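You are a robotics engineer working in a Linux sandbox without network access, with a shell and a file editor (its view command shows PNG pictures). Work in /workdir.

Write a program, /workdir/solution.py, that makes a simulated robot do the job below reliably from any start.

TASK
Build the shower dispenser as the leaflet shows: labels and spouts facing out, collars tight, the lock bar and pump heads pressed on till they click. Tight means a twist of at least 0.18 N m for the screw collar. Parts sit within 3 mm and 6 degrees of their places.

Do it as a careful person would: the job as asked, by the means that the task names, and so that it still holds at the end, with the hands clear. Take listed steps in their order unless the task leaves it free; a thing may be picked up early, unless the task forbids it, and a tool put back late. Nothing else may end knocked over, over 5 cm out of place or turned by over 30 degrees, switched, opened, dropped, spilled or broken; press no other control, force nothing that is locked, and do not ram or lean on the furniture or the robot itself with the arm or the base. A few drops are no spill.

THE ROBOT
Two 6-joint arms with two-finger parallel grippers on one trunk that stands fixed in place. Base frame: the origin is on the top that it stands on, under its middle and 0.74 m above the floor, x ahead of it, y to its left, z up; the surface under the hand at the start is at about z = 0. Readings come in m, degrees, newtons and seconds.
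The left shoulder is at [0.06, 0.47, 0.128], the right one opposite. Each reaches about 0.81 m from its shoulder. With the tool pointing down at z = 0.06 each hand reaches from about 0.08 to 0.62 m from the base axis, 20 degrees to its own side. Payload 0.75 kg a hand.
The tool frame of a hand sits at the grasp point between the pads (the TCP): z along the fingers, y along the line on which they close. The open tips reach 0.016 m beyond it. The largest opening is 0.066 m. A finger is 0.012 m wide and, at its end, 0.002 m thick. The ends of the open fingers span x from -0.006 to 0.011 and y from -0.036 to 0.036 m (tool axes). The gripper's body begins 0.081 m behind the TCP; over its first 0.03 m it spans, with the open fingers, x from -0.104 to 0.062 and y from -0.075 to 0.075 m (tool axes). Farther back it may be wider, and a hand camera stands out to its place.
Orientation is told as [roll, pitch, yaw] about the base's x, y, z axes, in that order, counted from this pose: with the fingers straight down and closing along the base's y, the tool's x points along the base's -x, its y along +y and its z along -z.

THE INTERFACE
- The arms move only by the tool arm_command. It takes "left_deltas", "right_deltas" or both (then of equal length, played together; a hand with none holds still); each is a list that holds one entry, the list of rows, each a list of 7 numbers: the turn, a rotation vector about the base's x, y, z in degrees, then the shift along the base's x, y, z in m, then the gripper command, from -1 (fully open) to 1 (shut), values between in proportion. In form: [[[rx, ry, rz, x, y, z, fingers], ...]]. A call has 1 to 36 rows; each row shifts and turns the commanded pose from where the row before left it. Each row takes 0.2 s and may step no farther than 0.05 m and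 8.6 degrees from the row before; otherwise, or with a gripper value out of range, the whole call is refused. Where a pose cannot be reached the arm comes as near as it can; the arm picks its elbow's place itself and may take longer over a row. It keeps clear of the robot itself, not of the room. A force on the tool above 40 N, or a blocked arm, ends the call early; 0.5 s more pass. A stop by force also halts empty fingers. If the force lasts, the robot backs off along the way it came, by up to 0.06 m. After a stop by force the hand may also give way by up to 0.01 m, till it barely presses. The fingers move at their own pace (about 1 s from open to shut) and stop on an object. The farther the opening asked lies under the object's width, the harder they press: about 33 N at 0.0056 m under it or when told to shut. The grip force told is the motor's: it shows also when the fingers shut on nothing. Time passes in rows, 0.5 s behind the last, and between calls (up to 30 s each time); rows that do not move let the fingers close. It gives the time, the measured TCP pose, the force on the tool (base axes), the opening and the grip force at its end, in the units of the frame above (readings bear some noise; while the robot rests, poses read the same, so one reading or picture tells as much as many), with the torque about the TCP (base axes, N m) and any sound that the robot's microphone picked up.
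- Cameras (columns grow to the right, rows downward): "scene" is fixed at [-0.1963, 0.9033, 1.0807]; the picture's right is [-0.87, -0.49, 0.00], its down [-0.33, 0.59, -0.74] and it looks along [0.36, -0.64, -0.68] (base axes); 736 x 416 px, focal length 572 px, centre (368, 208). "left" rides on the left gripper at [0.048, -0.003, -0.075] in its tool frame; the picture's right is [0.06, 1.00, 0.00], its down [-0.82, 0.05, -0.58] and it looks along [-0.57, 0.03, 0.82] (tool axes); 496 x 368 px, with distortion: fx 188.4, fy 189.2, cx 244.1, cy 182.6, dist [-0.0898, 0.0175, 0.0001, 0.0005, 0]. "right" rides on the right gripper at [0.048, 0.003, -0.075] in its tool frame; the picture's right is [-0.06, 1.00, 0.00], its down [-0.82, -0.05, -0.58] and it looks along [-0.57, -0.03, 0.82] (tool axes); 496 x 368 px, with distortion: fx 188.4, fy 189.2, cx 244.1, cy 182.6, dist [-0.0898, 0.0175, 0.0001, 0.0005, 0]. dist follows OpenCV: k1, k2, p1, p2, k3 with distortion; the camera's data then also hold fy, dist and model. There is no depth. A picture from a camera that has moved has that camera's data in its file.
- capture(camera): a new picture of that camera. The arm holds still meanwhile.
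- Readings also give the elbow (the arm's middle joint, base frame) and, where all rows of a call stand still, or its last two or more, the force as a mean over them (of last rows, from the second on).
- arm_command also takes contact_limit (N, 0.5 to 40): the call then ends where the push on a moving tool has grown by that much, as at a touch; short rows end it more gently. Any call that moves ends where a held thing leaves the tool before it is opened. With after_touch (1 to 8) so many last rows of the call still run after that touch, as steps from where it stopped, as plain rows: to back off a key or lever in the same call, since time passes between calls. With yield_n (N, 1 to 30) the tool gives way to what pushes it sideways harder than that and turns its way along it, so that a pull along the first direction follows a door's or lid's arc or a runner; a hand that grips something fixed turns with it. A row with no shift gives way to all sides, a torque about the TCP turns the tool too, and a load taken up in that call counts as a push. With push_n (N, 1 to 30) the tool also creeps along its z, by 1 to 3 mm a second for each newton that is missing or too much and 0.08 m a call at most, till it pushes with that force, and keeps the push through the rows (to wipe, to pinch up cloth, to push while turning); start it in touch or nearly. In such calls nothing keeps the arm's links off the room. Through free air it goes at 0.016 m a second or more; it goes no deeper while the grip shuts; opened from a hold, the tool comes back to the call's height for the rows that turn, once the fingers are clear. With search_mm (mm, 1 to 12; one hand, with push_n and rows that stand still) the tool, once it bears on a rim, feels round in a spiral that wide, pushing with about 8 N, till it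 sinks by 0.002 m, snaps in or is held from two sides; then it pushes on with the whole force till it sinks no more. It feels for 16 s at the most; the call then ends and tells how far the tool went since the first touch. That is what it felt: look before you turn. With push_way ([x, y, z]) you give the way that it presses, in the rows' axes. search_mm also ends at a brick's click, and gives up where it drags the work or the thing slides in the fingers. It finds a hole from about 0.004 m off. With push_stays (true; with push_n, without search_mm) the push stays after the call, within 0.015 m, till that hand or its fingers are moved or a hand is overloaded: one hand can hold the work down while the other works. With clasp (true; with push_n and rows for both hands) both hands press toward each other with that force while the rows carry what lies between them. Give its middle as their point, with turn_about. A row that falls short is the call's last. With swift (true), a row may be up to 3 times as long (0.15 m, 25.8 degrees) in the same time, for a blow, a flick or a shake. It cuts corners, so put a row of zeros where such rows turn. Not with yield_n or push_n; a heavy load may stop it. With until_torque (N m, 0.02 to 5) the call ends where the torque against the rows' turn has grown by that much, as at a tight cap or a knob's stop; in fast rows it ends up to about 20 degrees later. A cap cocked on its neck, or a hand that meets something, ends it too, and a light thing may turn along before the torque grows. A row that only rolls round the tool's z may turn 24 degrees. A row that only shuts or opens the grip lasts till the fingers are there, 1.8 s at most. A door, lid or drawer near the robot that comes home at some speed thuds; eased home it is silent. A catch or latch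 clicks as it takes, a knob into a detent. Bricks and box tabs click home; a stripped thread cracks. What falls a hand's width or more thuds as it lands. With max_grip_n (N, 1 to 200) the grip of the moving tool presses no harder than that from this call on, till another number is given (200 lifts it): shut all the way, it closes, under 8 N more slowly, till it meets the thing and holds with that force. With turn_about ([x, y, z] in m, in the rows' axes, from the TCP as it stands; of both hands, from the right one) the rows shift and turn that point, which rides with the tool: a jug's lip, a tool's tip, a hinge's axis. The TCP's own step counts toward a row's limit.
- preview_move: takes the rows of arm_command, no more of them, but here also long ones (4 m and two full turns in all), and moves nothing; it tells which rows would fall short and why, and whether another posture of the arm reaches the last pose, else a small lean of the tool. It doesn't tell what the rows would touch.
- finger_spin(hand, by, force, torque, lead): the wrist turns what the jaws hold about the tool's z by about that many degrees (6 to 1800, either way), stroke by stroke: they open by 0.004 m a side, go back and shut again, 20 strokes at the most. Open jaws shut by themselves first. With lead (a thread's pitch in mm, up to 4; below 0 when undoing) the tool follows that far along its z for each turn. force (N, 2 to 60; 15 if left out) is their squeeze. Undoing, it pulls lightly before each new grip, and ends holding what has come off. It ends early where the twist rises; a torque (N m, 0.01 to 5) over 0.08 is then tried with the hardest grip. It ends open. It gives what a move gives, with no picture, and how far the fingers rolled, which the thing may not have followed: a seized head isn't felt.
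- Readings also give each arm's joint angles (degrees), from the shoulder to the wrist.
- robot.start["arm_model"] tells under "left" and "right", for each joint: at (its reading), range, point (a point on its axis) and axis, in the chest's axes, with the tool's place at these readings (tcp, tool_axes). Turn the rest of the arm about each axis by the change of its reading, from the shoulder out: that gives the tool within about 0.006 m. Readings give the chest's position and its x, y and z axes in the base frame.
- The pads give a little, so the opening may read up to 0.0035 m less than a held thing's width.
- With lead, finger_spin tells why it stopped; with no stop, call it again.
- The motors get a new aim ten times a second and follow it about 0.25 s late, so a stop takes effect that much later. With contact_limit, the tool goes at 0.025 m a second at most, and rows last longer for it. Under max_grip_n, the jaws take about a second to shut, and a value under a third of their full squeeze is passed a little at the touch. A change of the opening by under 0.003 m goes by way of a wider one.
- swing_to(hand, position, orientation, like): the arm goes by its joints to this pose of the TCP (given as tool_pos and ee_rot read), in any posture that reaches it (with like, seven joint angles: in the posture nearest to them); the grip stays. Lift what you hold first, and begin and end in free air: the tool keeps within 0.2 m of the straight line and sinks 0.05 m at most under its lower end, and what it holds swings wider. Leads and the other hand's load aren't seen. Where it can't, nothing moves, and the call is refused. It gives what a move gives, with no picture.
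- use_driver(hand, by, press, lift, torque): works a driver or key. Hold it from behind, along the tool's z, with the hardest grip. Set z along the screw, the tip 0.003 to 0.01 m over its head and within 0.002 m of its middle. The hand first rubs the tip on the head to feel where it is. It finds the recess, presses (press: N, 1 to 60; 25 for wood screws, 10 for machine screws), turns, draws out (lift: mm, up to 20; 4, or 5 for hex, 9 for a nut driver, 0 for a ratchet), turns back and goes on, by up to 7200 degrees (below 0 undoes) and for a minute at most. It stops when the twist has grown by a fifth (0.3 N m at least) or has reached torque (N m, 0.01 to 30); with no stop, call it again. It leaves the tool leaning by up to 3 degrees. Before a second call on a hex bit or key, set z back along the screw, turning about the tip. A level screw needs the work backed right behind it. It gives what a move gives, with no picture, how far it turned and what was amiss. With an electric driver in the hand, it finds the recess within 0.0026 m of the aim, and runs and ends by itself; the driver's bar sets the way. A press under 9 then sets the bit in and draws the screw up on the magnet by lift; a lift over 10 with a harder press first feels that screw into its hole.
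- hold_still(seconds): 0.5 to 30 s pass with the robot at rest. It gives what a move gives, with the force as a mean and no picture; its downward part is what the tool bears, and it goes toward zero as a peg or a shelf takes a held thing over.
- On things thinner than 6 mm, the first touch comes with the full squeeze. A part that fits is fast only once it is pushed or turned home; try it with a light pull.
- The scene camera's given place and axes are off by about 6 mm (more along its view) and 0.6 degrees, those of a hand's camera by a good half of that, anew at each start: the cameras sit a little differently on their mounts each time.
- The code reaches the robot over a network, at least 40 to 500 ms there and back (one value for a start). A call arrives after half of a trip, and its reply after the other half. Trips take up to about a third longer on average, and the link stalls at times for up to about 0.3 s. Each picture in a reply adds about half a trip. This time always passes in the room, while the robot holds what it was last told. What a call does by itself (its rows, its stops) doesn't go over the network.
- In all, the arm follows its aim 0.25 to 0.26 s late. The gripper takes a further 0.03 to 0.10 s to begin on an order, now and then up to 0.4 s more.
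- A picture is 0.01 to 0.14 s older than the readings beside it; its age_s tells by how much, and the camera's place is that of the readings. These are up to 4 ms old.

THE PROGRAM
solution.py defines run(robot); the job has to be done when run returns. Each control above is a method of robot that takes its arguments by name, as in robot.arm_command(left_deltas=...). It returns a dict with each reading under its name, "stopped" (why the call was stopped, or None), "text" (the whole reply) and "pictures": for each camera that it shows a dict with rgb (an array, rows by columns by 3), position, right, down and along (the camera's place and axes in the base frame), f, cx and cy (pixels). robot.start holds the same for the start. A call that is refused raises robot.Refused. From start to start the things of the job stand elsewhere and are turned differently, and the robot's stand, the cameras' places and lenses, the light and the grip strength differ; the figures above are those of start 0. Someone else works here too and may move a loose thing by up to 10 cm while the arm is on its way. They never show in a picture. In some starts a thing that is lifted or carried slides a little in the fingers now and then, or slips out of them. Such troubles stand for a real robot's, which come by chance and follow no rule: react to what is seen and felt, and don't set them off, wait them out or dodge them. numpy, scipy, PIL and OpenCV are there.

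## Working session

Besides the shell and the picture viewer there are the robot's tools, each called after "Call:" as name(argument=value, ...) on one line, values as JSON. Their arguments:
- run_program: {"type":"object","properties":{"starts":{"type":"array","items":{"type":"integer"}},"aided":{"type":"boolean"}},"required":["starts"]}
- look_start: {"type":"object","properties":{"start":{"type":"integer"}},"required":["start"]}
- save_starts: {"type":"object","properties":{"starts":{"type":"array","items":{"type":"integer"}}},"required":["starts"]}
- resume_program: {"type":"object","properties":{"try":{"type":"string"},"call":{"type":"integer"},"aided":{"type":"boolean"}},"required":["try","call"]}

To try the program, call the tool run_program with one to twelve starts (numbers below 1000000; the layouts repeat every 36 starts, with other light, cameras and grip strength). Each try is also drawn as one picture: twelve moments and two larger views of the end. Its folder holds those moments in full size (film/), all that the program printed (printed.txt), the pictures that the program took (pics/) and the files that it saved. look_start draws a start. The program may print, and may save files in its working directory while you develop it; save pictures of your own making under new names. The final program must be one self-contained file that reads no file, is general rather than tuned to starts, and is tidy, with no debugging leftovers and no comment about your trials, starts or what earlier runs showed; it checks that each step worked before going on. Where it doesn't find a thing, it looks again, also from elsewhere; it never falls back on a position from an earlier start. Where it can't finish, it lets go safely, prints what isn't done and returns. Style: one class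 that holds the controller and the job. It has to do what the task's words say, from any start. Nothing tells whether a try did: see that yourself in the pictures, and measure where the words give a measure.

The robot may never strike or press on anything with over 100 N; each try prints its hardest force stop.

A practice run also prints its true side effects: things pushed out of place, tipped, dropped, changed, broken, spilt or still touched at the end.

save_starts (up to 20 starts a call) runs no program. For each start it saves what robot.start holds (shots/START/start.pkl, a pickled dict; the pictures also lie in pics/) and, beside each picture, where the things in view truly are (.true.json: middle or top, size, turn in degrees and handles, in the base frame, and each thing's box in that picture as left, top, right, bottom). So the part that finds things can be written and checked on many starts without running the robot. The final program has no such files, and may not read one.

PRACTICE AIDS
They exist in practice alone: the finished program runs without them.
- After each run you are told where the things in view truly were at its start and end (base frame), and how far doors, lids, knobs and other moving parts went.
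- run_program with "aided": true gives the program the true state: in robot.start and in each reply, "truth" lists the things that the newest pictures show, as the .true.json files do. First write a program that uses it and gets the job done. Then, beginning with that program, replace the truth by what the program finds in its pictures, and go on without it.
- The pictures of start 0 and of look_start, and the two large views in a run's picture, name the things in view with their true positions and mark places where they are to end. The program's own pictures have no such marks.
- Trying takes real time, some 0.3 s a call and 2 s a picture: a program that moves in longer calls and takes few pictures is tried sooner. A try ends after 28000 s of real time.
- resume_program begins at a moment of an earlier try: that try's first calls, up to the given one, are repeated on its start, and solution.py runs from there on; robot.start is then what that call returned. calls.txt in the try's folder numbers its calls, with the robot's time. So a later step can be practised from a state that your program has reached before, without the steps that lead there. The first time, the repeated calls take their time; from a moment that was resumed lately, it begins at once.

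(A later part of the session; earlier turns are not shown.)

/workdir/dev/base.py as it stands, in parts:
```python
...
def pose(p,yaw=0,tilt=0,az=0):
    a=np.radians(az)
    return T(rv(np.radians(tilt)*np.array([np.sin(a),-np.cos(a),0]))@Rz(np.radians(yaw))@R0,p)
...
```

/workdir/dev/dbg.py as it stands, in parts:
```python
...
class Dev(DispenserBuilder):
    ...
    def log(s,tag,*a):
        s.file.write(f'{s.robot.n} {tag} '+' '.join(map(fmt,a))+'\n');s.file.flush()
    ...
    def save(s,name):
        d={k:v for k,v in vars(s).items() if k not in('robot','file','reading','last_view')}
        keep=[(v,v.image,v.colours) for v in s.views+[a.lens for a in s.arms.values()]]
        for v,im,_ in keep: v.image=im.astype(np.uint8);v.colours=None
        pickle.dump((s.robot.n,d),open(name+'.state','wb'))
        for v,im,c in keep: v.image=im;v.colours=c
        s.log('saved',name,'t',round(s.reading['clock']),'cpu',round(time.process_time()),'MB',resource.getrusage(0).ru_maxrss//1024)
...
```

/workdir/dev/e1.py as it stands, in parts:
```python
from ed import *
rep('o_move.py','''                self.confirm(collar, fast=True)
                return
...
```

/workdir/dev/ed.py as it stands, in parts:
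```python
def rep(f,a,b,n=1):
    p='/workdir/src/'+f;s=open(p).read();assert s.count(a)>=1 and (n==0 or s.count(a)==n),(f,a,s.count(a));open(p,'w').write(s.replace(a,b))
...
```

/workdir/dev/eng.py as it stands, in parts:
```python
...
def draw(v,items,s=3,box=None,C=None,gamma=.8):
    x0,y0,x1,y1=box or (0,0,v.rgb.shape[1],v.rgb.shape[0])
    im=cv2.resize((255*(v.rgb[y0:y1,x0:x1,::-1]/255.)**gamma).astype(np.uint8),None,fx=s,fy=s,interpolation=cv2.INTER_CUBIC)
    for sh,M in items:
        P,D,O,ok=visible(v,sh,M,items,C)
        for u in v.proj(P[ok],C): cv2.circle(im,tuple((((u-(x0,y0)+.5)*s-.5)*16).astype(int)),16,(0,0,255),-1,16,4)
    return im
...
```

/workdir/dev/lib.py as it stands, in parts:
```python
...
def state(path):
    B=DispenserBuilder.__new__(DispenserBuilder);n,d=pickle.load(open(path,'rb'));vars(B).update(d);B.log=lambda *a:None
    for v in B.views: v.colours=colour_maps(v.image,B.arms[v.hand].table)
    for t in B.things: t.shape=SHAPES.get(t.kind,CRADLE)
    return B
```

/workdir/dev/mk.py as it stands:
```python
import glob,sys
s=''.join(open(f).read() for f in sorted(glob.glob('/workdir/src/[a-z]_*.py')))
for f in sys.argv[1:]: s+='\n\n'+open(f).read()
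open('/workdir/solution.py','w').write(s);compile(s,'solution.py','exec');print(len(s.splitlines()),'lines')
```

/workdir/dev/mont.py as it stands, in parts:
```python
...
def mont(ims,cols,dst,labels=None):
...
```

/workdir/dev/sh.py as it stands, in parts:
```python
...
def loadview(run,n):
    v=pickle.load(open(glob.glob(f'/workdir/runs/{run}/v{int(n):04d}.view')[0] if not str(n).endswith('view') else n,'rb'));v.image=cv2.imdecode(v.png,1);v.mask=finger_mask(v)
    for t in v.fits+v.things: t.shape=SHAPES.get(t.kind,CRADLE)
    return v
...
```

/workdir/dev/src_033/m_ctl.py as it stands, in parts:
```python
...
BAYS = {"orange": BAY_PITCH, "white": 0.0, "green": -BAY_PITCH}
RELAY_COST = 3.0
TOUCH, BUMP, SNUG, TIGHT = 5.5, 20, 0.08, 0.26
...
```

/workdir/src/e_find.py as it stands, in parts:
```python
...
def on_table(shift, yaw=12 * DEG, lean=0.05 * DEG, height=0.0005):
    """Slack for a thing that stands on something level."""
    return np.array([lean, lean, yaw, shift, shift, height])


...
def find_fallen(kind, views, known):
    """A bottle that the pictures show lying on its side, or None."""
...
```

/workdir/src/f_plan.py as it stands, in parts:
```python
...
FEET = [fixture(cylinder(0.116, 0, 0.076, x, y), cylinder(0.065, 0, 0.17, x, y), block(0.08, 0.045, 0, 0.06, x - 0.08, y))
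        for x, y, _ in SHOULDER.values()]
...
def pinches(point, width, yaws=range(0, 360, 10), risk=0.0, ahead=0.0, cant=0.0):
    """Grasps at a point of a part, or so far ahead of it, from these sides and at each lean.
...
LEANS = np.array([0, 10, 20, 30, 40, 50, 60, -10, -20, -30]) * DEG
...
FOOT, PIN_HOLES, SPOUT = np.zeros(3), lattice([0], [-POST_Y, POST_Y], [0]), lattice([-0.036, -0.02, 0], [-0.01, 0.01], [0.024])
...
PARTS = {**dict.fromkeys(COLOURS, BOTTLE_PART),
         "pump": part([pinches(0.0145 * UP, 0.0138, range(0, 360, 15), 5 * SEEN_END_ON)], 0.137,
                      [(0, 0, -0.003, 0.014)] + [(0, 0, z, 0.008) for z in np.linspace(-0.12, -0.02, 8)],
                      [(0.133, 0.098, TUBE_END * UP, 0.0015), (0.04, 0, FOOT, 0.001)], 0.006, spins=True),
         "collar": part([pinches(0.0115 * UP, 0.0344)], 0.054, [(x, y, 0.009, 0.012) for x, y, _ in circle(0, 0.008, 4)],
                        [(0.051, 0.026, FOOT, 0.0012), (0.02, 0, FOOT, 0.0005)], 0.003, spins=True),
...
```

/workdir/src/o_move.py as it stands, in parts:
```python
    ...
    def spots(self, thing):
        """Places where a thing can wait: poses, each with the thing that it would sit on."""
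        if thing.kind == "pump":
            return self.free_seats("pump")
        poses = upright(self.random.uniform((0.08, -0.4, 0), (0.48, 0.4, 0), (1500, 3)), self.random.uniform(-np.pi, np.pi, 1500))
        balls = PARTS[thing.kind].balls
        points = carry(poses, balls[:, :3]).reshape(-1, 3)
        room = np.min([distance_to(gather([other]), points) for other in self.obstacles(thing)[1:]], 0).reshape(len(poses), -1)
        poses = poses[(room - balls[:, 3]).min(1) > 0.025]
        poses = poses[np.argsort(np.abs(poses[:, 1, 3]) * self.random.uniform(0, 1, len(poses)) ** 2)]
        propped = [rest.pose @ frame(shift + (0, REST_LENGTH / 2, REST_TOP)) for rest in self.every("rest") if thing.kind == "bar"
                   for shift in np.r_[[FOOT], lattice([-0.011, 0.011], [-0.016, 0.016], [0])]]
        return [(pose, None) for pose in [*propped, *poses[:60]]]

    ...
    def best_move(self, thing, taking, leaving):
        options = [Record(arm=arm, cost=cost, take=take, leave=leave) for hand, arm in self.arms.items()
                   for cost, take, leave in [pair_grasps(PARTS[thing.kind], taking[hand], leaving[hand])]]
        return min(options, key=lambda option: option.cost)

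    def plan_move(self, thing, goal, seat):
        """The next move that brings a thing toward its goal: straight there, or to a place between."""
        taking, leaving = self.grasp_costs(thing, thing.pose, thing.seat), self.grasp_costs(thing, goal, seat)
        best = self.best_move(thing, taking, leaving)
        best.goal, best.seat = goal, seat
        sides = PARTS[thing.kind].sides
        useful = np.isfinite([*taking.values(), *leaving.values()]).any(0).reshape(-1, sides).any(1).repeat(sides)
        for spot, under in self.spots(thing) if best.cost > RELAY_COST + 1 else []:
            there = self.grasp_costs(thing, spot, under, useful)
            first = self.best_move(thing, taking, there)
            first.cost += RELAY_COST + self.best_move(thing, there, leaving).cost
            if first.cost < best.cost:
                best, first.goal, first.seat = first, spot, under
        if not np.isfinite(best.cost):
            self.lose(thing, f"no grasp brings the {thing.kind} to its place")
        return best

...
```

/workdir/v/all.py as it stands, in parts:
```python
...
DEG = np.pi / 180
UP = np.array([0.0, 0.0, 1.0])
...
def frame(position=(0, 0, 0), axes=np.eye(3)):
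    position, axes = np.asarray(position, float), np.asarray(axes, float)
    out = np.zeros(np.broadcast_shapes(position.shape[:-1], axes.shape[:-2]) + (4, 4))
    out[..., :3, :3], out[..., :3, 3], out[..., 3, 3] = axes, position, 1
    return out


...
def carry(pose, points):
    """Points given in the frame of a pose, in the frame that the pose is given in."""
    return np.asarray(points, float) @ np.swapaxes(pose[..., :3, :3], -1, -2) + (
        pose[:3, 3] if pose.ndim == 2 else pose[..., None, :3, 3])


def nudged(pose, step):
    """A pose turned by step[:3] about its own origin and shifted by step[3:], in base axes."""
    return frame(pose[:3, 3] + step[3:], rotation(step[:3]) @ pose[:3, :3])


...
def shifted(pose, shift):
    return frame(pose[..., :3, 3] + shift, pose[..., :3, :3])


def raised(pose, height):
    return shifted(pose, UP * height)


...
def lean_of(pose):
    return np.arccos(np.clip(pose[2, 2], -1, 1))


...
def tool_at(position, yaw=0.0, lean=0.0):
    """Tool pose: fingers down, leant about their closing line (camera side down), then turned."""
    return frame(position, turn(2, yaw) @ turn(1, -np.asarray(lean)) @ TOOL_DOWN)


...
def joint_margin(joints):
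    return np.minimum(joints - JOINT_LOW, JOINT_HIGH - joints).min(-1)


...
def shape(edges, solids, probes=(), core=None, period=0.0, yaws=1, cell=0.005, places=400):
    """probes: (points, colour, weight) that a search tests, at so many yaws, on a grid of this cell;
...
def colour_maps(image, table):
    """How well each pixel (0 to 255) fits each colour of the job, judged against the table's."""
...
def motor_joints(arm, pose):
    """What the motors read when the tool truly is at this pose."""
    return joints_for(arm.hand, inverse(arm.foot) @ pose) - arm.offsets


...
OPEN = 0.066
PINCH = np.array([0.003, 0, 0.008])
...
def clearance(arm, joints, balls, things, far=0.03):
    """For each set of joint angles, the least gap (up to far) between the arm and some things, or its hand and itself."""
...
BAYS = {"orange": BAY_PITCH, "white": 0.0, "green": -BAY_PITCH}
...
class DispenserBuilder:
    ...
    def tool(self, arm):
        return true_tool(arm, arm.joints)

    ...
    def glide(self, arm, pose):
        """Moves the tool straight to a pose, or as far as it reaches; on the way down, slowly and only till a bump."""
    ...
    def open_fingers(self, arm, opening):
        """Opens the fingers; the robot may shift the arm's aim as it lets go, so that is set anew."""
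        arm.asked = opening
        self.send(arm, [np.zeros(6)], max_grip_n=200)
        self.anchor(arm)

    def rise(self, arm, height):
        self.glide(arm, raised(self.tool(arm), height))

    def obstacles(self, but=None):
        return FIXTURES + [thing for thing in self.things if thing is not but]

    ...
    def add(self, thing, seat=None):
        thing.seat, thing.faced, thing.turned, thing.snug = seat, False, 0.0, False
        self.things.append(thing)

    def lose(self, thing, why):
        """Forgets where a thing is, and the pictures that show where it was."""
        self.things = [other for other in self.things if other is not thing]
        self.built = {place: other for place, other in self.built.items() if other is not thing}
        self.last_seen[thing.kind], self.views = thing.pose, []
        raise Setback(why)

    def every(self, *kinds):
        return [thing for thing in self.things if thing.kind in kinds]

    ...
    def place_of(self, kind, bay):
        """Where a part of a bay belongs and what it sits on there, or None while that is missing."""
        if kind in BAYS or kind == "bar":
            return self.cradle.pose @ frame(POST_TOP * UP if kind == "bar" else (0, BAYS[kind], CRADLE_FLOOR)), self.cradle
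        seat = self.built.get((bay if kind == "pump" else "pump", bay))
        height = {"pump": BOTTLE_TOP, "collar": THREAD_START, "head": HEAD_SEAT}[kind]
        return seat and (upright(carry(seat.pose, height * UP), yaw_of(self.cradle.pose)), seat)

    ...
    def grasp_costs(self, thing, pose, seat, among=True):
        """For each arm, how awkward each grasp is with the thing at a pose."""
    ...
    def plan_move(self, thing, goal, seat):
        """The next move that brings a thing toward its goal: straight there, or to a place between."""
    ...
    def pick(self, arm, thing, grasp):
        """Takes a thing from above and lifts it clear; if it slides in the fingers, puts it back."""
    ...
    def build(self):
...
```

```bash
cd /workdir; cat src/e_find.py src/f_plan.py; cat dev/u.py dev/q13.py
```

```text
# ----------------------------------------------------------------- finding

COLOURS = {"orange": "orange", "white": "pale", "green": "green"}
SHAPES = {"leaflet": leaflet_shape(), "rack": rack_shape(), "pump": pump_shape(), "rest": rest_shape(),
          **{name: bottle_shape(colour) for name, colour in COLOURS.items()},
          "bar": bar_shape(), "collar": collar_shape(), "head": head_shape(), "capped": pump_shape(True)}
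FALLEN = {name: fallen_shape(colour) for name, colour in COLOURS.items()}
TABLE = (-0.06, 0.66, -0.74, 0.74)
AREAS = {"leaflet": (0.45, 0.8, -0.5, 0.5)}
GOOD_MATCH = 0.55
FIRM_HOLD = [0.7 * DEG, 1 * DEG, 1.5 * DEG, 0.001, 0.0006, 0.001]
LOOSE_HOLD = [1 * DEG, 4 * DEG, 2 * DEG, 0.003, 0.0007, 0.003]
# While less than a share of a held thing's edges fits, try it swung, twisted and sunk by so much.
SLIDES = [(0.9, np.r_[lattice([0], [0], [-0.003, 0.003, 0.006, 0.009]), lattice([0], np.array([-18, -12, -6, 6, 12, 18]) * DEG, [0])]),
          (0.8, lattice(np.arange(-24, 25, 4) * DEG, [0], [0, 0.004, 0.008])),
          (GOOD_MATCH, lattice(np.arange(-50, 51, 5) * DEG, np.array([-10, 0, 10]) * DEG, [-0.004, 0, 0.005]))]
# Weights for the log colours that put a label about 1 above its bottle's bare side.
LABEL_TINT = {"orange": (-5, 5, 0), "white": (-6, 16, -10), "green": (4.5, -4.5, 0)}


def on_table(shift, yaw=12 * DEG, lean=0.05 * DEG, height=0.0005):
    """Slack for a thing that stands on something level."""
    return np.array([lean, lean, yaw, shift, shift, height])


def facing(views, pose, limit=0.5, most=8):
    """The pictures that show a place from nearest."""
    def distance(view):
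        return np.linalg.norm(view.pose[:3, 3] - pose[:3, 3]) + 0.1 * read_map(view.mask, project(view, pose[:3, 3]))
    return sorted((view for view in views if distance(view) < limit
                   and (np.abs(project(view, pose[:3, 3]) - view.centre) < view.centre + 60).all()), key=distance)[:most]


def trial_poses(kind, pose, seated):
    """Where to begin fitting a thing that a search put at this pose, or that may sit, well or badly, in a seat there."""
    if seated:
        return [raised(pose, height) for height in (0, -0.005, 0.005, 0.01, 0.015)]
    if kind == "bar":
        return [pose @ frame(z * UP, turn(1, roll * DEG)) for z, roll in ((0, 0), (0.013, 0), (0.007, 15), (0.007, -15))]
    step, twist = SHAPES[kind].cell, 0.6 * SHAPES[kind].period / SHAPES[kind].yaws
    return [nudged(pose, np.array([0, 0, yaw * twist, x * step, y * step, 0])) for yaw, x, y in (
        (0, 0, 0), (0, 1, 0), (0, -1, 0), (0, 0, 1), (0, 0, -1), (1, 0.6, 0.6), (-1, -0.6, 0.6), (1, -0.6, -0.6), (-1, 0.6, -0.6))]


def fit_thing(kind, pose, views, known, seat=None):
    """The best fit of a thing's edges near a pose."""
    seated = seat is not None and seat.kind != "rack"
    slack = on_table(0.008, 6 * DEG, 6 * DEG, 0.006) if kind == "bar" else on_table(2 * SHAPES[kind].cell)
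    slack = on_table(0.003, 12 * DEG, 4 * DEG, 0.003) if seated else slack
    views, best = facing(views, pose, 0.65 if kind == "leaflet" else 0.5), None
    for start in trial_poses(kind, pose, seated):
        fit = fit_pose(Record(shape=SHAPES[kind], pose=start), views, slack, known, (7, 5, 3.5, 2.5, 2, 1.5))
        if best is None or fit.match > best.match:
            best = fit
        if best.match > 0.75:
            break
    return Record(kind=kind, shape=SHAPES[kind], **vars(best))


def convincing(thing):
    return thing.match > GOOD_MATCH and thing.seen > 0.4 * len(thing.shape.edges)


def coverage(view, points, things):
    """How well (0 to 1) a picture shows each point."""
    eye = view.pose[:3, 3]
    return (ramp(np.linalg.norm(points - eye, axis=1), 0.5, 0.3) * (1 - read_map(view.mask, project(view, points)))
            * ~hidden_by(gather(things), eye, points))


def find(kind, views, known, wanted):
    """Up to so many things of a kind that the pictures show, other than the known things."""
    masks, found = [cover_mask(view, known) for view in views], []
    for guess in search(SHAPES[kind], views, masks, AREAS.get(kind, TABLE), wanted + 3):
        if len(found) < wanted and guess.score > 0.25 and all(apart(guess.pose, one.pose) > 0.024 for one in found):
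            thing = fit_thing(kind, guess.pose, views, known)
            if convincing(thing) and all(apart(thing.pose, one.pose) > 0.02 for one in found):
                found.append(thing)
    return found


def find_fallen(kind, views, known):
    """A bottle that the pictures show lying on its side, or None."""
    fits = []
    for guess in search(FALLEN[kind], views, [cover_mask(view, known) for view in views], TABLE, 2):
        for x, y, yaw in lattice([-0.072, -0.062, -0.052], [-0.005, 0.005], [0, np.pi]) if guess.score > 0.4 else ():
            start = guess.pose @ upright((0, 0, 0), yaw) @ frame((x, y, BOTTLE_HALF), turn(1, 90 * DEG))
            fits.append(fit_pose(Record(shape=SHAPES[kind], pose=start), facing(views, guess.pose, most=2),
                                 on_table(0.01, 8 * DEG, 2 * DEG, 0.002), known, (9, 7, 5, 3.5, 2.5, 2, 1.5)))
    things = [Record(kind=kind, shape=SHAPES[kind], **vars(fit)) for fit in fits if fit.match > 0.62]
    return max(filter(convincing, things), key=lambda thing: thing.proof, default=None)


def aim_spout(view, pose):
    """A head's pose, turned to where the picture is most alike on both sides of its shiny spout's axis."""
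    poses = pose @ upright((0, 0, 0), np.arange(-7, 7.1, 0.25) * DEG)
    axes = carry(poses, between((-0.017, 0, 0.018), (-0.035, 0, 0.018), 12))
    across = unit(np.cross(axes[:, -1:] - axes[:, :1], view.pose[:3, 3] - axes))
    pixels = project(view, axes[:, :, None] + across[:, :, None] * np.linspace(-0.004, 0.004, 31)[:, None])
    profiles = cv2.remap(view.image.astype(np.float32), pixels.reshape(len(poses), -1, 2).astype(np.float32), None, cv2.INTER_CUBIC)
    slopes = np.diff(profiles.reshape(*pixels.shape[:3], 3), axis=2)
    return poses[(slopes * slopes[:, :, ::-1]).sum((1, 2, 3)).argmin()]


def label_marks(bottle):
    """For each face of a bottle, points on its label, below it and above it."""
    across = np.linspace(-0.013, 0.013, 7)
    faces = bottle.pose @ upright((0, 0, 0), np.arange(4) * np.pi / 2)
    return [[carry(face, lattice([-0.0255], across, heights))
             for heights in (np.linspace(0.066, 0.104, 8), [0.045, 0.052], [0.115, 0.118])] for face in faces], faces


def label_scores(bottle, views, known):
    """For each face of a bottle, how like a label it looks (0 to 1), or NaN where no picture tells."""
    blockers, scores = gather(known), np.full(4, np.nan)
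    for k, (marks, face) in enumerate(zip(*label_marks(bottle))):
        points, values = np.vstack(marks), []
        for view in views:
            sight = view.pose[:3, 3] - marks[0].mean(0)
            size = -sight @ face[:3, 0] / (sight @ sight)
            if (size > 0.6 and read_map(view.mask, project(view, points)).mean() < 0.1
                    and hidden_by(blockers, view.pose[:3, 3], points).mean() < 0.1):
                tint = log_colours(view.image) @ LABEL_TINT[bottle.kind]
                on, below, above = (np.median(read_map(tint, project(view, one))) for one in marks)
                values.append((ramp(on - (below + above) / 2, 0, 1), size ** 2))
        if values:
            scores[k] = np.average([value for value, _ in values], weights=[weight for _, weight in values])
    return scores


def label_face(scores):
    """The face that bears the label, if the scores settle it."""
    if (scores > 0.65).sum() == 1 and (scores > 0.5).sum() == 1:
        return int(np.nanargmax(scores))
    if (scores < 0.35).sum() == 3 and not (scores < 0.35).all():
        return int(np.argmin(scores < 0.35))
    return None


# ---------------------------------------------------------------- planning
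# The arm and what it holds are modelled as balls: centre and radius.

OPEN = 0.066
PINCH = np.array([0.003, 0, 0.008])
HOVER = 0.04
BODY_BALLS = np.array([(0, y, -0.096, 0.022) for y in (-0.06, -0.03, 0, 0.03, 0.06)] + [
    (0.05, 0, -0.087, 0.019), (0.028, 0, -0.1, 0.018), (-0.045, 0, -0.136, 0.032),
    (-0.084, -0.009, -0.122, 0.036), (-0.084, 0.009, -0.122, 0.036), (0, 0, -0.125, 0.042), (0, 0, -0.16, 0.046), (0, 0, -0.2, 0.05)])


def fixture(*solids):
    return Record(kind="fixture", pose=np.eye(4), shape=shape([], list(solids)))


# The robot keeps its hands off its arms' feet by a margin of its own.
FEET = [fixture(cylinder(0.116, 0, 0.076, x, y), cylinder(0.065, 0, 0.17, x, y), block(0.08, 0.045, 0, 0.06, x - 0.08, y))
        for x, y, _ in SHOULDER.values()]
FIXTURES = [fixture(block(2, 2, -1, 0)), fixture(block(0.1, 2, 0, 1, x=0.82)), *(fixture(block(2, 0.1, 0, 1, y=y)) for y in (-0.89, 0.89)),
            fixture(cylinder(0.05, 0, 0.06), cylinder(0.035, 0, 1)), *FEET]


def pinches(point, width, yaws=range(0, 360, 10), risk=0.0, ahead=0.0, cant=0.0):
    """Grasps at a point of a part, or so far ahead of it, from these sides and at each lean.

    risk: their cost at a seat, for each lean. cant: one finger reaches deeper by this angle, for a part that lies aslant.
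    """
    tools = (upright(point, np.array(yaws)[None] * DEG) @ frame((ahead, 0, -abs(cant) * width / 2), turn(0, cant))
             @ tool_at(FOOT, 0, LEANS[:, None]) @ frame(-PINCH))
    grasps = np.recarray(tools.shape[:2], [("tool", float, (4, 4)), ("width", float), ("opening", float), ("risk", float)])
    grasps.tool, grasps.width, grasps.opening, grasps.risk = tools, width, min(width + 0.018, OPEN), np.reshape(risk, (-1, 1))
    return grasps


def part(grasps, rise, balls, gates, play, spins=False, clicks=False):
    """How a part is handled: by these sets of grasps, and lifted by rise out of its seat.

    gates: the narrow places on its way down into the seat, each with the heights at which it begins
    and ends, the points of the part that must pass it, and how near they must come.
    play: held up higher than this over its seat, it hangs on a rim. spins: it fits its seat from any
    of its sides. clicks: it is pressed on.
    """
    return Record(grasps=np.concatenate([one.ravel() for one in grasps]).view(np.recarray), sides=grasps[0].shape[1] if spins else 1,
                  rise=rise, balls=np.array(balls, float), gates=gates, play=play, clicks=clicks)


LEANS = np.array([0, 10, 20, 30, 40, 50, 60, -10, -20, -30]) * DEG
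SEEN_END_ON = LEANS < 0
FOOT, PIN_HOLES, SPOUT = np.zeros(3), lattice([0], [-POST_Y, POST_Y], [0]), lattice([-0.036, -0.02, 0], [-0.01, 0.01], [0.024])
BOTTLE_PART = part([pinches(0.1345 * UP, 0.0256, range(0, 360, 15), 6 * SEEN_END_ON + 0.4 * (LEANS == 0))]
                   + [pinches(height * UP, 2 * BOTTLE_HALF, range(0, 360, 90), np.inf)[np.abs(LEANS) > 25 * DEG]
                      for height in (0.07, 0.085)], 0.052,
                   [(0, 0, z, 0.032) for z in (0.026, 0.05, 0.075, 0.1)], [(0.045, 0.028, FOOT, 0.0009), (0.007, 0, FOOT, 0.004)], 0.006)
PARTS = {**dict.fromkeys(COLOURS, BOTTLE_PART),
         "pump": part([pinches(0.0145 * UP, 0.0138, range(0, 360, 15), 5 * SEEN_END_ON)], 0.137,
                      [(0, 0, -0.003, 0.014)] + [(0, 0, z, 0.008) for z in np.linspace(-0.12, -0.02, 8)],
                      [(0.133, 0.098, TUBE_END * UP, 0.0015), (0.04, 0, FOOT, 0.001)], 0.006, spins=True),
         "collar": part([pinches(0.0115 * UP, 0.0344)], 0.054, [(x, y, 0.009, 0.012) for x, y, _ in circle(0, 0.008, 4)],
                        [(0.051, 0.026, FOOT, 0.0012), (0.02, 0, FOOT, 0.0005)], 0.003, spins=True),
         "bar": part([pinches(height * UP, 0.054, (90, 270), risk) for height, risk in ((-0.002, 0), (0.001, 1.5), (0.0085, 12))]
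                     + [pinches(0.0085 * UP, 0.054, (90, 270), np.inf, ahead) for ahead in (-0.025, 0.025)]
                     + [pinches(0.0097 * UP, 0.054, (90, 270), np.inf, ahead, cant * DEG)
                        for ahead in (-0.025, 0, 0.025) for cant in (-12, -6, 6, 12)], 0.068,
                     [(x, y, 0.003, 0.011) for x, y, _ in lattice([-0.018, 0.018], np.linspace(-0.123, 0.123, 13), [0])],
                     [(0.028, 0, PIN_HOLES, 0.0008)], 0.007, spins=True, clicks=True),
         "head": part([pinches(0.013 * UP, 0.0252, np.add.outer([0, 180], [-24, -12, 0, 12, 24]).ravel()),
                       pinches(0.013 * UP, 0.0252, (-38, 38, 142, 218), 1.0),
                       pinches((-0.0123, 0, 0.014), 0.0497, (80, 90, 100, 260, 270, 280), np.inf)], HOVER,
                      [(0, 0, 0.011, 0.014), (-0.02, 0, 0.018, 0.006), (-0.032, 0, 0.018, 0.006)],
                      [(0.018, 0, FOOT, 0.0005)], 0.009, clicks=True)}
HOPS = np.array([(1.3, 0), (-1.3, 0), (0.5, 1.2), (0.5, -1.2), (-0.7, -1.1), (-0.7, 1.1), (0, 0), (2.6, 0), (-2.6, 0),
                 (1.9, 1.6), (1.9, -1.6), (-1.9, -1.6), (-1.9, 1.6), (0, 2.4), (0, -2.4)]) / 1000 @ np.eye(2, 3)

# Ever wider searches for a path: the number of corners, the room kept, the longest straight way,
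# the share by which the arm may draw in, and how far the tool may lean out.
ROADMAPS = [(150, 0.022, np.inf, 0.35, 0), (400, 0.02, 0.15, 0.65, 0), (500, 0.014, 0.13, 0.65, 25 * DEG), (700, 0.008, 0.11, 0.65, 25 * DEG)]


def hand_balls(opening):
    z = np.array([15.5, 12.5, 9, 4, -2, -10, -20, -32, -46, -62, -76]) / 1000
    inner, outer = np.interp(z, [-0.045, -0.005], [0.005, 0]), np.interp(z, [-0.042, 0.017], [0.024, 0.0018])
    radius = (outer - inner) / 2
    back = np.interp(z, [-0.076, -0.052, 0.0154], [-0.018, -0.0237, -0.002]) + 0.7 * radius
    front = np.interp(z, [-0.076, -0.042, 0.0174], [0.021, 0.024, 0.009]) - 0.7 * radius
    return np.vstack([np.c_[x, side * (opening / 2 + inner + radius), z, radius]
                      for x in (back, front) for side in (-1, 1)] + [BODY_BALLS])


def clearance(arm, joints, balls, things, far=0.03):
    """For each set of joint angles, the least gap (up to far) between the arm and some things, or its hand and itself."""
    elbow, wrist, tool = arm_chain(arm.hand, joints + arm.offsets)
    links = [elbow + (end - elbow) * share for end, shares in ((wrist, (0, 0.2, 0.4, 0.6, 0.8)), (SHOULDER[arm.hand], (0.2, 0.4)))
             for share in shares]
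    centres = carry(tool, balls[:, :3])
    upper, offsets = (elbow - SHOULDER[arm.hand])[:, None], centres - SHOULDER[arm.hand]
    offsets -= upper * np.clip((offsets * upper).sum(2, keepdims=True) / UPPER_ARM ** 2, 0, 1)
    own_gap = (np.linalg.norm(offsets, axis=2) - balls[:, 3]).min(1) - 0.04
    points = carry(arm.foot, np.concatenate([centres, np.stack(links, 1)], 1).reshape(-1, 3))
    radii = np.tile(np.r_[balls[:, 3], [0.045] * len(links)], len(joints))
    gaps = np.full(len(points), far)
    for thing in things:
        corners = carry(thing.pose, np.vstack(thing.shape.hulls))
        low, high, near = corners.min(0) - far, corners.max(0) + far, np.flatnonzero(points[:, 2] - radii < corners[:, 2].max() + far)
        near = near[((points[near] + radii[near, None] > low) & (points[near] - radii[near, None] < high)).all(1)]
        if len(near):
            gaps[near] = np.minimum(gaps[near], distance_to(gather([thing]), points[near]) - radii[near])
    return np.minimum(gaps.reshape(len(joints), len(balls) + len(links)).min(1), own_gap)


def column_costs(arm, tools, opening, rise, things):
    """How awkward it is to come straight down from rise to each tool pose; infinite where it can't be."""
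    heights = np.r_[0, 0.012, np.linspace(0.026, rise, int(rise / 0.025) + 1)]
    joints = motor_joints(arm, frame(tools[:, None, :3, 3] + heights[:, None] * UP, tools[:, None, :3, :3]))
    margin = joint_margin(joints).min(1)
    usable = (margin > 3 * DEG) & (np.ptp(joints, axis=1).max(1) < 70 * DEG)
    costs = np.full(len(tools), np.inf)
    if usable.any():
        gaps = clearance(arm, joints[usable].reshape(-1, 6), hand_balls(opening), things).reshape(usable.sum(), -1)
        room = gaps[:, 1:].min(1)
        costs[usable] = np.where((gaps[:, 0] > -0.0012) & (room > 0.0015), 3 * ramp(room, 0.007, 0.0015), np.inf)
        body_room = clearance(arm, joints[usable, :3].reshape(-1, 6), BODY_BALLS, things).reshape(-1, 3).min(1)
        costs[usable] += 4 * ramp(np.minimum(body_room, clearance(arm, joints[usable, 0], hand_balls(opening), FEET)), 0.014, 0)
    lean = np.arccos(np.clip(-tools[:, 2, 2], -1, 1))
    return costs + (lean / (30 * DEG)) ** 2 + ramp(margin, 15 * DEG, 3 * DEG) + 0.2 * (joints[:, 0, 5] / np.pi) ** 2


def pair_grasps(handling, taking, leaving):
    """The cheapest cost of taking a part and leaving it, and the grasp at each end."""
    taking, leaving = taking.reshape(-1, handling.sides), leaving.reshape(-1, handling.sides)
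    total = taking.min(1) + leaving.min(1)
    best, grasps = total.argmin(), handling.grasps.reshape(taking.shape)
    return total[best], grasps[best, taking[best].argmin()], grasps[best, leaving[best].argmin()]


def plan_path(arm, goal, balls, things, high, random):
    """The corners of a free path through joint space, or None. high: it keeps above the bottles where it can."""
    ends = np.array([arm.joints, goal])
    poses = true_tool(arm, ends)
    end_room = clearance(arm, ends, balls, things)

    def free(joints, room):
        away = np.linalg.norm(true_tool(arm, joints)[:, None, :3, 3] - poses[:, :3, 3], axis=2)
        away += 0.03 * np.abs(joints[:, None] - ends).max(2)
        return clearance(arm, joints, balls, things) >= np.minimum((end_room - 0.003 + 5.5 * room * away).min(1), room)

    for count, room, longest, inward, lean in ROADMAPS:
        share = np.clip(random.uniform(-0.6, 1.6, (4 * count, 1)), 0, 1)
        middle = true_tool(arm, ends[0] + share * (ends[1] - ends[0]))
        shifts = random.normal(0, 0.06, (4 * count, 3)) * (1, 1, 0) + random.uniform(0, 0.3, (4 * count, 1)) * UP
        shifts += inward * random.uniform(0, 1, (4 * count, 1)) ** 1.5 * (SHOULDER[arm.hand] - middle[:, :3, 3]) * (1, 1, 0)
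        lifts = [raised(pose, height) for pose in poses for height in (0.02, 0.05, 0.09, 0.13, 0.17, 0.21)]
        nodes = motor_joints(arm, np.concatenate([lifts, shifted(middle, shifts)]))
        nodes[len(lifts)::6] = random.normal(ends[random.integers(2, size=len(nodes))], 9 * DEG)[len(lifts)::6]
        nodes[len(lifts)::2, 4] -= random.uniform(0, lean, len(nodes))[len(lifts)::2]
        nodes = nodes[joint_margin(nodes) > 3 * DEG]
        nodes = np.vstack([ends, nodes[free(nodes, room)][:count]])
        tools = true_tool(arm, nodes)
        low = high * ramp((carry(tools, balls[:, :3])[..., 2] - balls[:, 3]).min(1), 0.17, 0.12)
        offsets = tools[:, None, :3, 3] - tools[:, :3, 3]
        costs = (np.linalg.norm(offsets, axis=2) + 0.05 * np.linalg.norm(nodes[:, None] - nodes, axis=2) + 0.04
                 + 3 * np.maximum(low[:, None], low) * np.linalg.norm(offsets[..., :2], axis=2))
        costs[np.linalg.norm(offsets, axis=2) > longest], passed = 0, set()
        for _ in range(300):
            before, route = dijkstra(costs, indices=1, return_predecessors=True)[1], [0]
            while before[route[-1]] >= 0:
                route.append(before[route[-1]])
            if len(route) == 1:
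                break
            for a, b in zip(route, route[1:]):
                if (a, b) not in passed and not free(spaced(arm.hand, nodes[[a, b]], 0.008, 3 * DEG), room).all():
                    costs[a, b] = costs[b, a] = 0
                    break
                passed.add((a, b))
            else:
                return nodes[route]
    return None


def choose_look(arm, lens, points, normals, things, balls, distance, random):
    """Joint angles from which the camera shows most of some points well, and how well (0 to 1).

    lens is any picture of that camera; normals, where not zero, tell which way each point faces.
    """
    count = 3000
    aim = points[random.integers(len(points), size=count)]
    yaw, lean = random.uniform(-np.pi, np.pi, count), random.uniform(-15, 45, count) * DEG
    tools = tool_at(np.zeros((count, 3)), yaw, lean)
    cameras = tools @ arm.mount
    sight = unit(np.c_[random.uniform(-0.3, 0.3, count), random.uniform(-0.6, -0.1, count), np.ones(count)])
    eyes = aim - (cameras[:, :3, :3] @ sight[..., None])[..., 0] * distance * random.uniform(0.8, 1.7, (count, 1))
    tools[:, :3, 3] = eyes - cameras[:, :3, 3]
    joints = motor_joints(arm, tools)
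    usable = np.flatnonzero((joint_margin(joints) > 6 * DEG) & (tools[:, 2, 3] > 0.2))[:250]
    if len(usable):
        usable = usable[clearance(arm, joints[usable], balls, things) > 0.025]
    blockers, best = gather(things), (None, 0)
    for k in usable:
        pixels = project(lens, carry(lens.pose @ inverse(tools[k] @ arm.mount), points))
        rays = eyes[k] - points
        span = np.linalg.norm(rays, axis=1)
        worth = (1 - read_map(lens.mask, pixels)) * np.minimum(distance / span, 1)
        worth *= np.where(normals.any(1), ramp((rays * normals).sum(1) / span, 0.15, 0.55), 1)
        penalty = 1 - 0.03 * np.abs(joints[k] - arm.joints).max()
        if worth.mean() * penalty > best[1]:
            best = max(best, (joints[k], (worth * ~hidden_by(blockers, eyes[k], points)).mean() * penalty), key=lambda pair: pair[1])
    return best
from sh import *
def at(run,n):
    B=state(f'/workdir/runs/{run}/survey.state');v=loadview(run,n);arm=B.arms[v.hand]
    B.things=v.things;arm.joints=v.joints;arm.opening=v.opening;arm.hold=v.hold
    arm.held=next((t for t in v.things if t.held),None)
    for t in B.things: t.seat=next((o for o in B.things if o.kind==t.seat and apart(o.pose,t.pose)<.13),None) if t.seat else None
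    B.cradle=B.every('cradle')[0]
    return B,arm,v
from u import *
rng=np.random.default_rng(1)
for run in sys.argv[1:]:
    B=state(f'/workdir/runs/{run}/survey.state');B.restless=0;B.bumps=np.zeros((0,3));res=[]
    for kind in BAYS:
        b=B.every(kind)[0];p0=b.pose
        for k in range(3):
            for _ in range(50):
                p=upright(p0[:3,3],rng.uniform(0,6.28))@frame((.03,0,BOTTLE_HALF),turn(1,90*DEG))
                if (distance_to(gather(B.obstacles(b)[1:]),carry(p,between((0,0,.01),(0,0,.14),8)))>.027).all(): break
            else: continue
            b.pose=p
            try:
                m=B.plan_move(b,*B.place_of(kind,kind));res.append('%s%.0f/%.0f'%(m.arm.hand[0],m.cost,np.arcsin(-m.take.tool[2,0])/DEG))
            except Setback: res.append('NONE(%.2f %.2f %.0f)'%(*carry(p,.07*UP)[:2],np.arctan2(p[1,2],p[0,2])/DEG));B.things.append(b)
        b.pose,b.seat=B.place_of(kind,kind)
    print(run,*res,flush=True)
```

```bash
cd /workdir/dev; cat > q11.py <<'E'
from u import *
run='033_start46';B=state(f'/workdir/runs/{run}/end.state');B.restless=0
ns=[154,156,159,162,165,168];B.views=[];b=None
for n in ns:
    v=loadview(run,n);v.colours=colour_maps(v.image,v.table);B.views.append(v);t=time.time()
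    x=find_fallen('green',B.views,B.things)
    print(n,x and (carry(x.pose,.0705*UP)*1e3,lean_of(x.pose)/DEG,x.pose[:3,2],x.match,x.seen,len(x.shape.edges)),round(time.time()-t,1))
    b=b or x
B.add(b);t=time.time()
mont([draw(v,[b],1,None,.8) for v in B.views],3,'/workdir/v/a.png',[str(n) for n in ns])
m=B.plan_move(b,*B.place_of('green','green'));print(m.arm.hand,m.cost,carry(m.take.tool,PINCH)*1e3,np.arcsin(-m.take.tool[2,0])/DEG,m.goal[:3,3],time.time()-t)
print(lean_of(b.pose@m.take.tool)/DEG, lean_of(m.goal@m.leave.tool)/DEG)
E
cat sh.py | head -20; python3 q11.py
```

```text
from lib import *
def loadview(run,n):
    v=pickle.load(open(glob.glob(f'/workdir/runs/{run}/v{int(n):04d}.view')[0] if not str(n).endswith('view') else n,'rb'));v.image=cv2.imdecode(v.png,1);v.mask=finger_mask(v)
    for t in v.fits+v.things: t.shape=SHAPES.get(t.kind,CRADLE)
    return v
if __name__=='__main__':
    box=(125,30,375,240);ims=[];lab=[];run=sys.argv[1];s=2
    for a in sys.argv[2:]:
        if a=='full': box=(0,0,496,300);s=1.25;continue
        if '_' in a: run=a;continue
        v=loadview(run,a);ims.append(draw(v,v.fits,s,box,.7,others=v.fits));lab.append(a)
    mont(ims,min(3,len(ims)),'/workdir/v/a.png',lab)
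154 None 0.4
156 (array([ 67.52, -95.73,  18.34]), np.float64(94.20563941162831), array([-0.99, -0.12, -0.07]), np.float64(0.7746908026910481), 64, 140) 0.9
159 (array([ 60.7 , -92.47,  24.48]), np.float64(90.17526483539662), array([-0.99, -0.11, -0.  ]), np.float64(0.8339533217800228), 74, 140) 1.0
162 (array([ 61.74, -92.51,  24.9 ]), np.float64(89.44782311566436), array([-0.99, -0.11,  0.01]), np.float64(0.6860896038930785), 74, 140) 1.2
165 (array([ 61.74, -92.51,  24.9 ]), np.float64(89.44782311566436), array([-0.99, -0.11,  0.01]), np.float64(0.6860896038930785), 74, 140) 1.5
168 (array([ 64.31, -93.04,  28.6 ]), np.float64(87.42916227874265), array([-0.99, -0.12,  0.04]), np.float64(0.7921156786751649), 89, 140) 1.6Traceback (most recent call last):
  File "/workdir/dev/q11.py", line 11, in <module>
    m=B.plan_move(b,*B.place_of('green','green'));print(m.arm.hand,m.cost,carry(m.take.tool,PINCH)*1e3,np.arcsin(-m.take.tool[2,0])/DEG,m.goal[:3,3],time.time()-t)
  File "/workdir/v/all.py", line 1594, in plan_move
    self.lose(thing, f"no grasp brings the {thing.kind} to its place")
    ~~~~~~~~~^^^^^^^^^^^^^^^^^^^^^^^^^^^^^^^^^^^^^^^^^^^^^^^^^^^^^^^^^
  File "/workdir/v/all.py", line 1386, in lose
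    raise Setback(why)
lib.Setback: no grasp brings the green to its place
```

View /workdir/v/a.png

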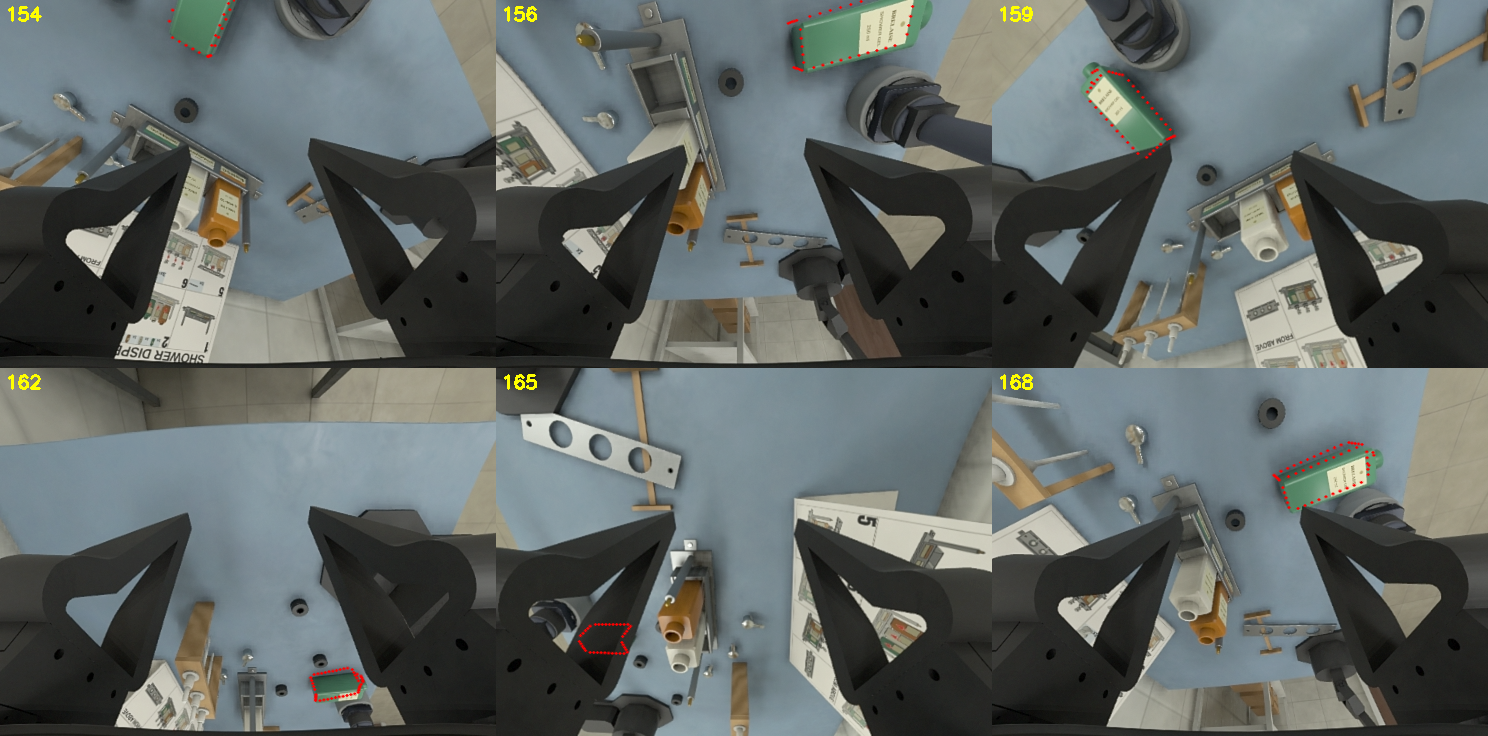

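```bash
cd /workdir/dev; cat ed.py; cat > e.py <<'E'
from ed import *
rep('f_plan.py','def pinches(point, width, yaws=range(0, 360, 10), risk=0.0, ahead=0.0, cant=0.0):','LEANS = np.array([0, 10, 20, 30, 40, 50, 60, -10, -20, -30]) * DEG\nBODY_LEANS = np.array([-90, -30, 30, 40, 50, 60, 90, 115]) * DEG\nSEEN_END_ON = LEANS < 0\n\n\ndef pinches(point, width, yaws=range(0, 360, 10), risk=0.0, ahead=0.0, cant=0.0, leans=LEANS):')
rep('f_plan.py','tool_at(FOOT, 0, LEANS[:, None])','tool_at(FOOT, 0, leans[:, None])')
rep('f_plan.py','LEANS = np.array([0, 10, 20, 30, 40, 50, 60, -10, -20, -30]) * DEG\nSEEN_END_ON = LEANS < 0\nFOOT','FOOT')
rep('f_plan.py','*FEET]\n\n\nLEANS','*FEET]\nLEANS')
rep('f_plan.py','''range(0, 360, 90), np.inf)[np.abs(LEANS) > 25 * DEG]
                      for height in (0.07, 0.085)], 0.052,''','''range(0, 360, 90), np.inf, leans=BODY_LEANS)
                      for height in (0.07, 0.085)], 0.052,''')
rep('o_move.py','''        balls = PARTS[thing.kind].balls
        points = carry(poses''','''        if lean_of(thing.pose) > 45 * DEG:
            poses[::2] = poses[::2] @ shifted(thing.pose, thing.pose[:3, 3] * (-1, -1, 0))
        balls = PARTS[thing.kind].balls
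        points = carry(poses''')
rep('o_move.py','first.cost += RELAY_COST + self.best_move(thing, there, leaving).cost','first.cost += RELAY_COST + min(self.best_move(thing, there, leaving).cost, DETOUR_COST)')
rep('m_ctl.py','RELAY_COST = 3.0','RELAY_COST, DETOUR_COST = 3.0, 60.0')
rep('e_find.py','on_table(0.01, 8 * DEG, 2 * DEG, 0.002), known','on_table(0.01, 8 * DEG, 0.3 * DEG), known')
E
python3 e.py; python3 q11.py; python3 q13.py 033_start31 033_start32 033_start46
```

```text
def rep(f,a,b,n=1):
    p='/workdir/src/'+f;s=open(p).read();assert s.count(a)>=1 and (n==0 or s.count(a)==n),(f,a,s.count(a));open(p,'w').write(s.replace(a,b))
def cut(f,a,z,b):
    "replace from a up to (not including) z"
    p='/workdir/src/'+f;s=open(p).read();i=s.index(a);j=s.index(z,i+1) if z else len(s);open(p,'w').write(s[:i]+b+s[j:])
154 None 0.3
156 None 0.8
159 (array([ 60.8 , -92.69,  24.7 ]), np.float64(90.0192733157525), array([-0.99, -0.11, -0.  ]), np.float64(0.7535717195728034), 90, 140) 1.0
162 None 1.2
165 None 1.4
168 (array([ 73.41, -91.39,  25.07]), np.float64(89.90061165054907), array([-0.99, -0.11,  0.  ]), np.float64(0.8080970754019493), 92, 140) 1.6
right 20.390163390738195 [ 0.  0. 70.] 90.0 [ 0.3  -0.36  0.  ] 3.6471645832061768
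179.97395378338504 90.00000000000001
033_start31 l8/50 l8/50 l63/-90 r19/90 r9/60 l9/50 l14/40 l8/50 l8/50
033_start32 l8/50 l12/90 l10/60 l8/50 l12/90 l8/50 l9/50 l13/90 l8/50
033_start46 r10/60 l8/50 l12/90 l64/65 l64/65 l64/65 r16/90 r8/50 r15/90
```

```bash
cd /workdir/dev; cat > e.py <<'E'
from ed import *
rep('e_find.py','on_table(0.01, 8 * DEG, 0.3 * DEG), known','on_table(0.01, 8 * DEG, DEG, 0.002), known')
E
python3 e.py; python3 q11.py
cat > topple.py <<'E'
class Top(Dev):
    toppled=False
    def fit_bottle(s,bay):
        which=list(BAYS)[int(abs(s.robot.start['left_tool_pos'][0])*1e4)%3]
        if bay==which and not s.toppled:
            thing=s.every(bay)[0];c=s.grasp_costs(thing,thing.pose,None);m=s.best_move(thing,c,c);s.pick(m.arm,thing,m.take);arm=m.arm
            s.toppled=True;low=raised(s.tool(arm),-0.022)
            goals=[nudged(low@frame(PINCH),np.r_[np.cos(a),np.sin(a),0,0,0,0]*27*DEG)@frame(-PINCH) for a in s.random.uniform(0,6.28,20)]
            q=motor_joints(arm,np.array(goals));ok=np.minimum(joint_margin(q),10*DEG)+5*np.minimum(clearance(arm,q,s.balls(arm),s.obstacles(thing)[1:]),.01)
            s.glide(arm,goals[ok.argmax()]);arm.held=None;s.open_fingers(arm,OPEN);s.rise(arm,.06);s.log('TOPPLED',bay)
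            s.lose(thing,'toppled')
        super().fit_bottle(bay)
        if s.toppled: s.save('end');raise StopIteration
def run(robot):
    B=Top(robot)
    try: B.build()
    except StopIteration: print('bottle done')
E
cd ..; python3 dev/mk.py dev/dbg.py dev/topple.py
```

```text
154 None 0.7
156 None 0.8
159 (array([ 60.61, -92.69,  24.35]), np.float64(90.04656673446063), array([-0.99, -0.11, -0.  ]), np.float64(0.7607695624326818), 90, 140) 1.1
162 (array([ 61.14, -92.7 ,  24.67]), np.float64(89.91863855307956), array([-0.99, -0.11,  0.  ]), np.float64(0.7083616266952153), 89, 140) 1.4
165 (array([ 61.14, -92.7 ,  24.67]), np.float64(89.91863855307956), array([-0.99, -0.11,  0.  ]), np.float64(0.7083616266952153), 89, 140) 1.5
168 (array([ 61.8 , -92.76,  26.26]), np.float64(89.64126410063244), array([-0.99, -0.11,  0.01]), np.float64(0.7883470417544124), 92, 140) 1.8
right 20.614092590876783 [ 0.  0. 70.] 90.0 [ 0.3  -0.36  0.  ] 4.376825571060181
179.88308239076756 90.00000000000001
2029 lines
```

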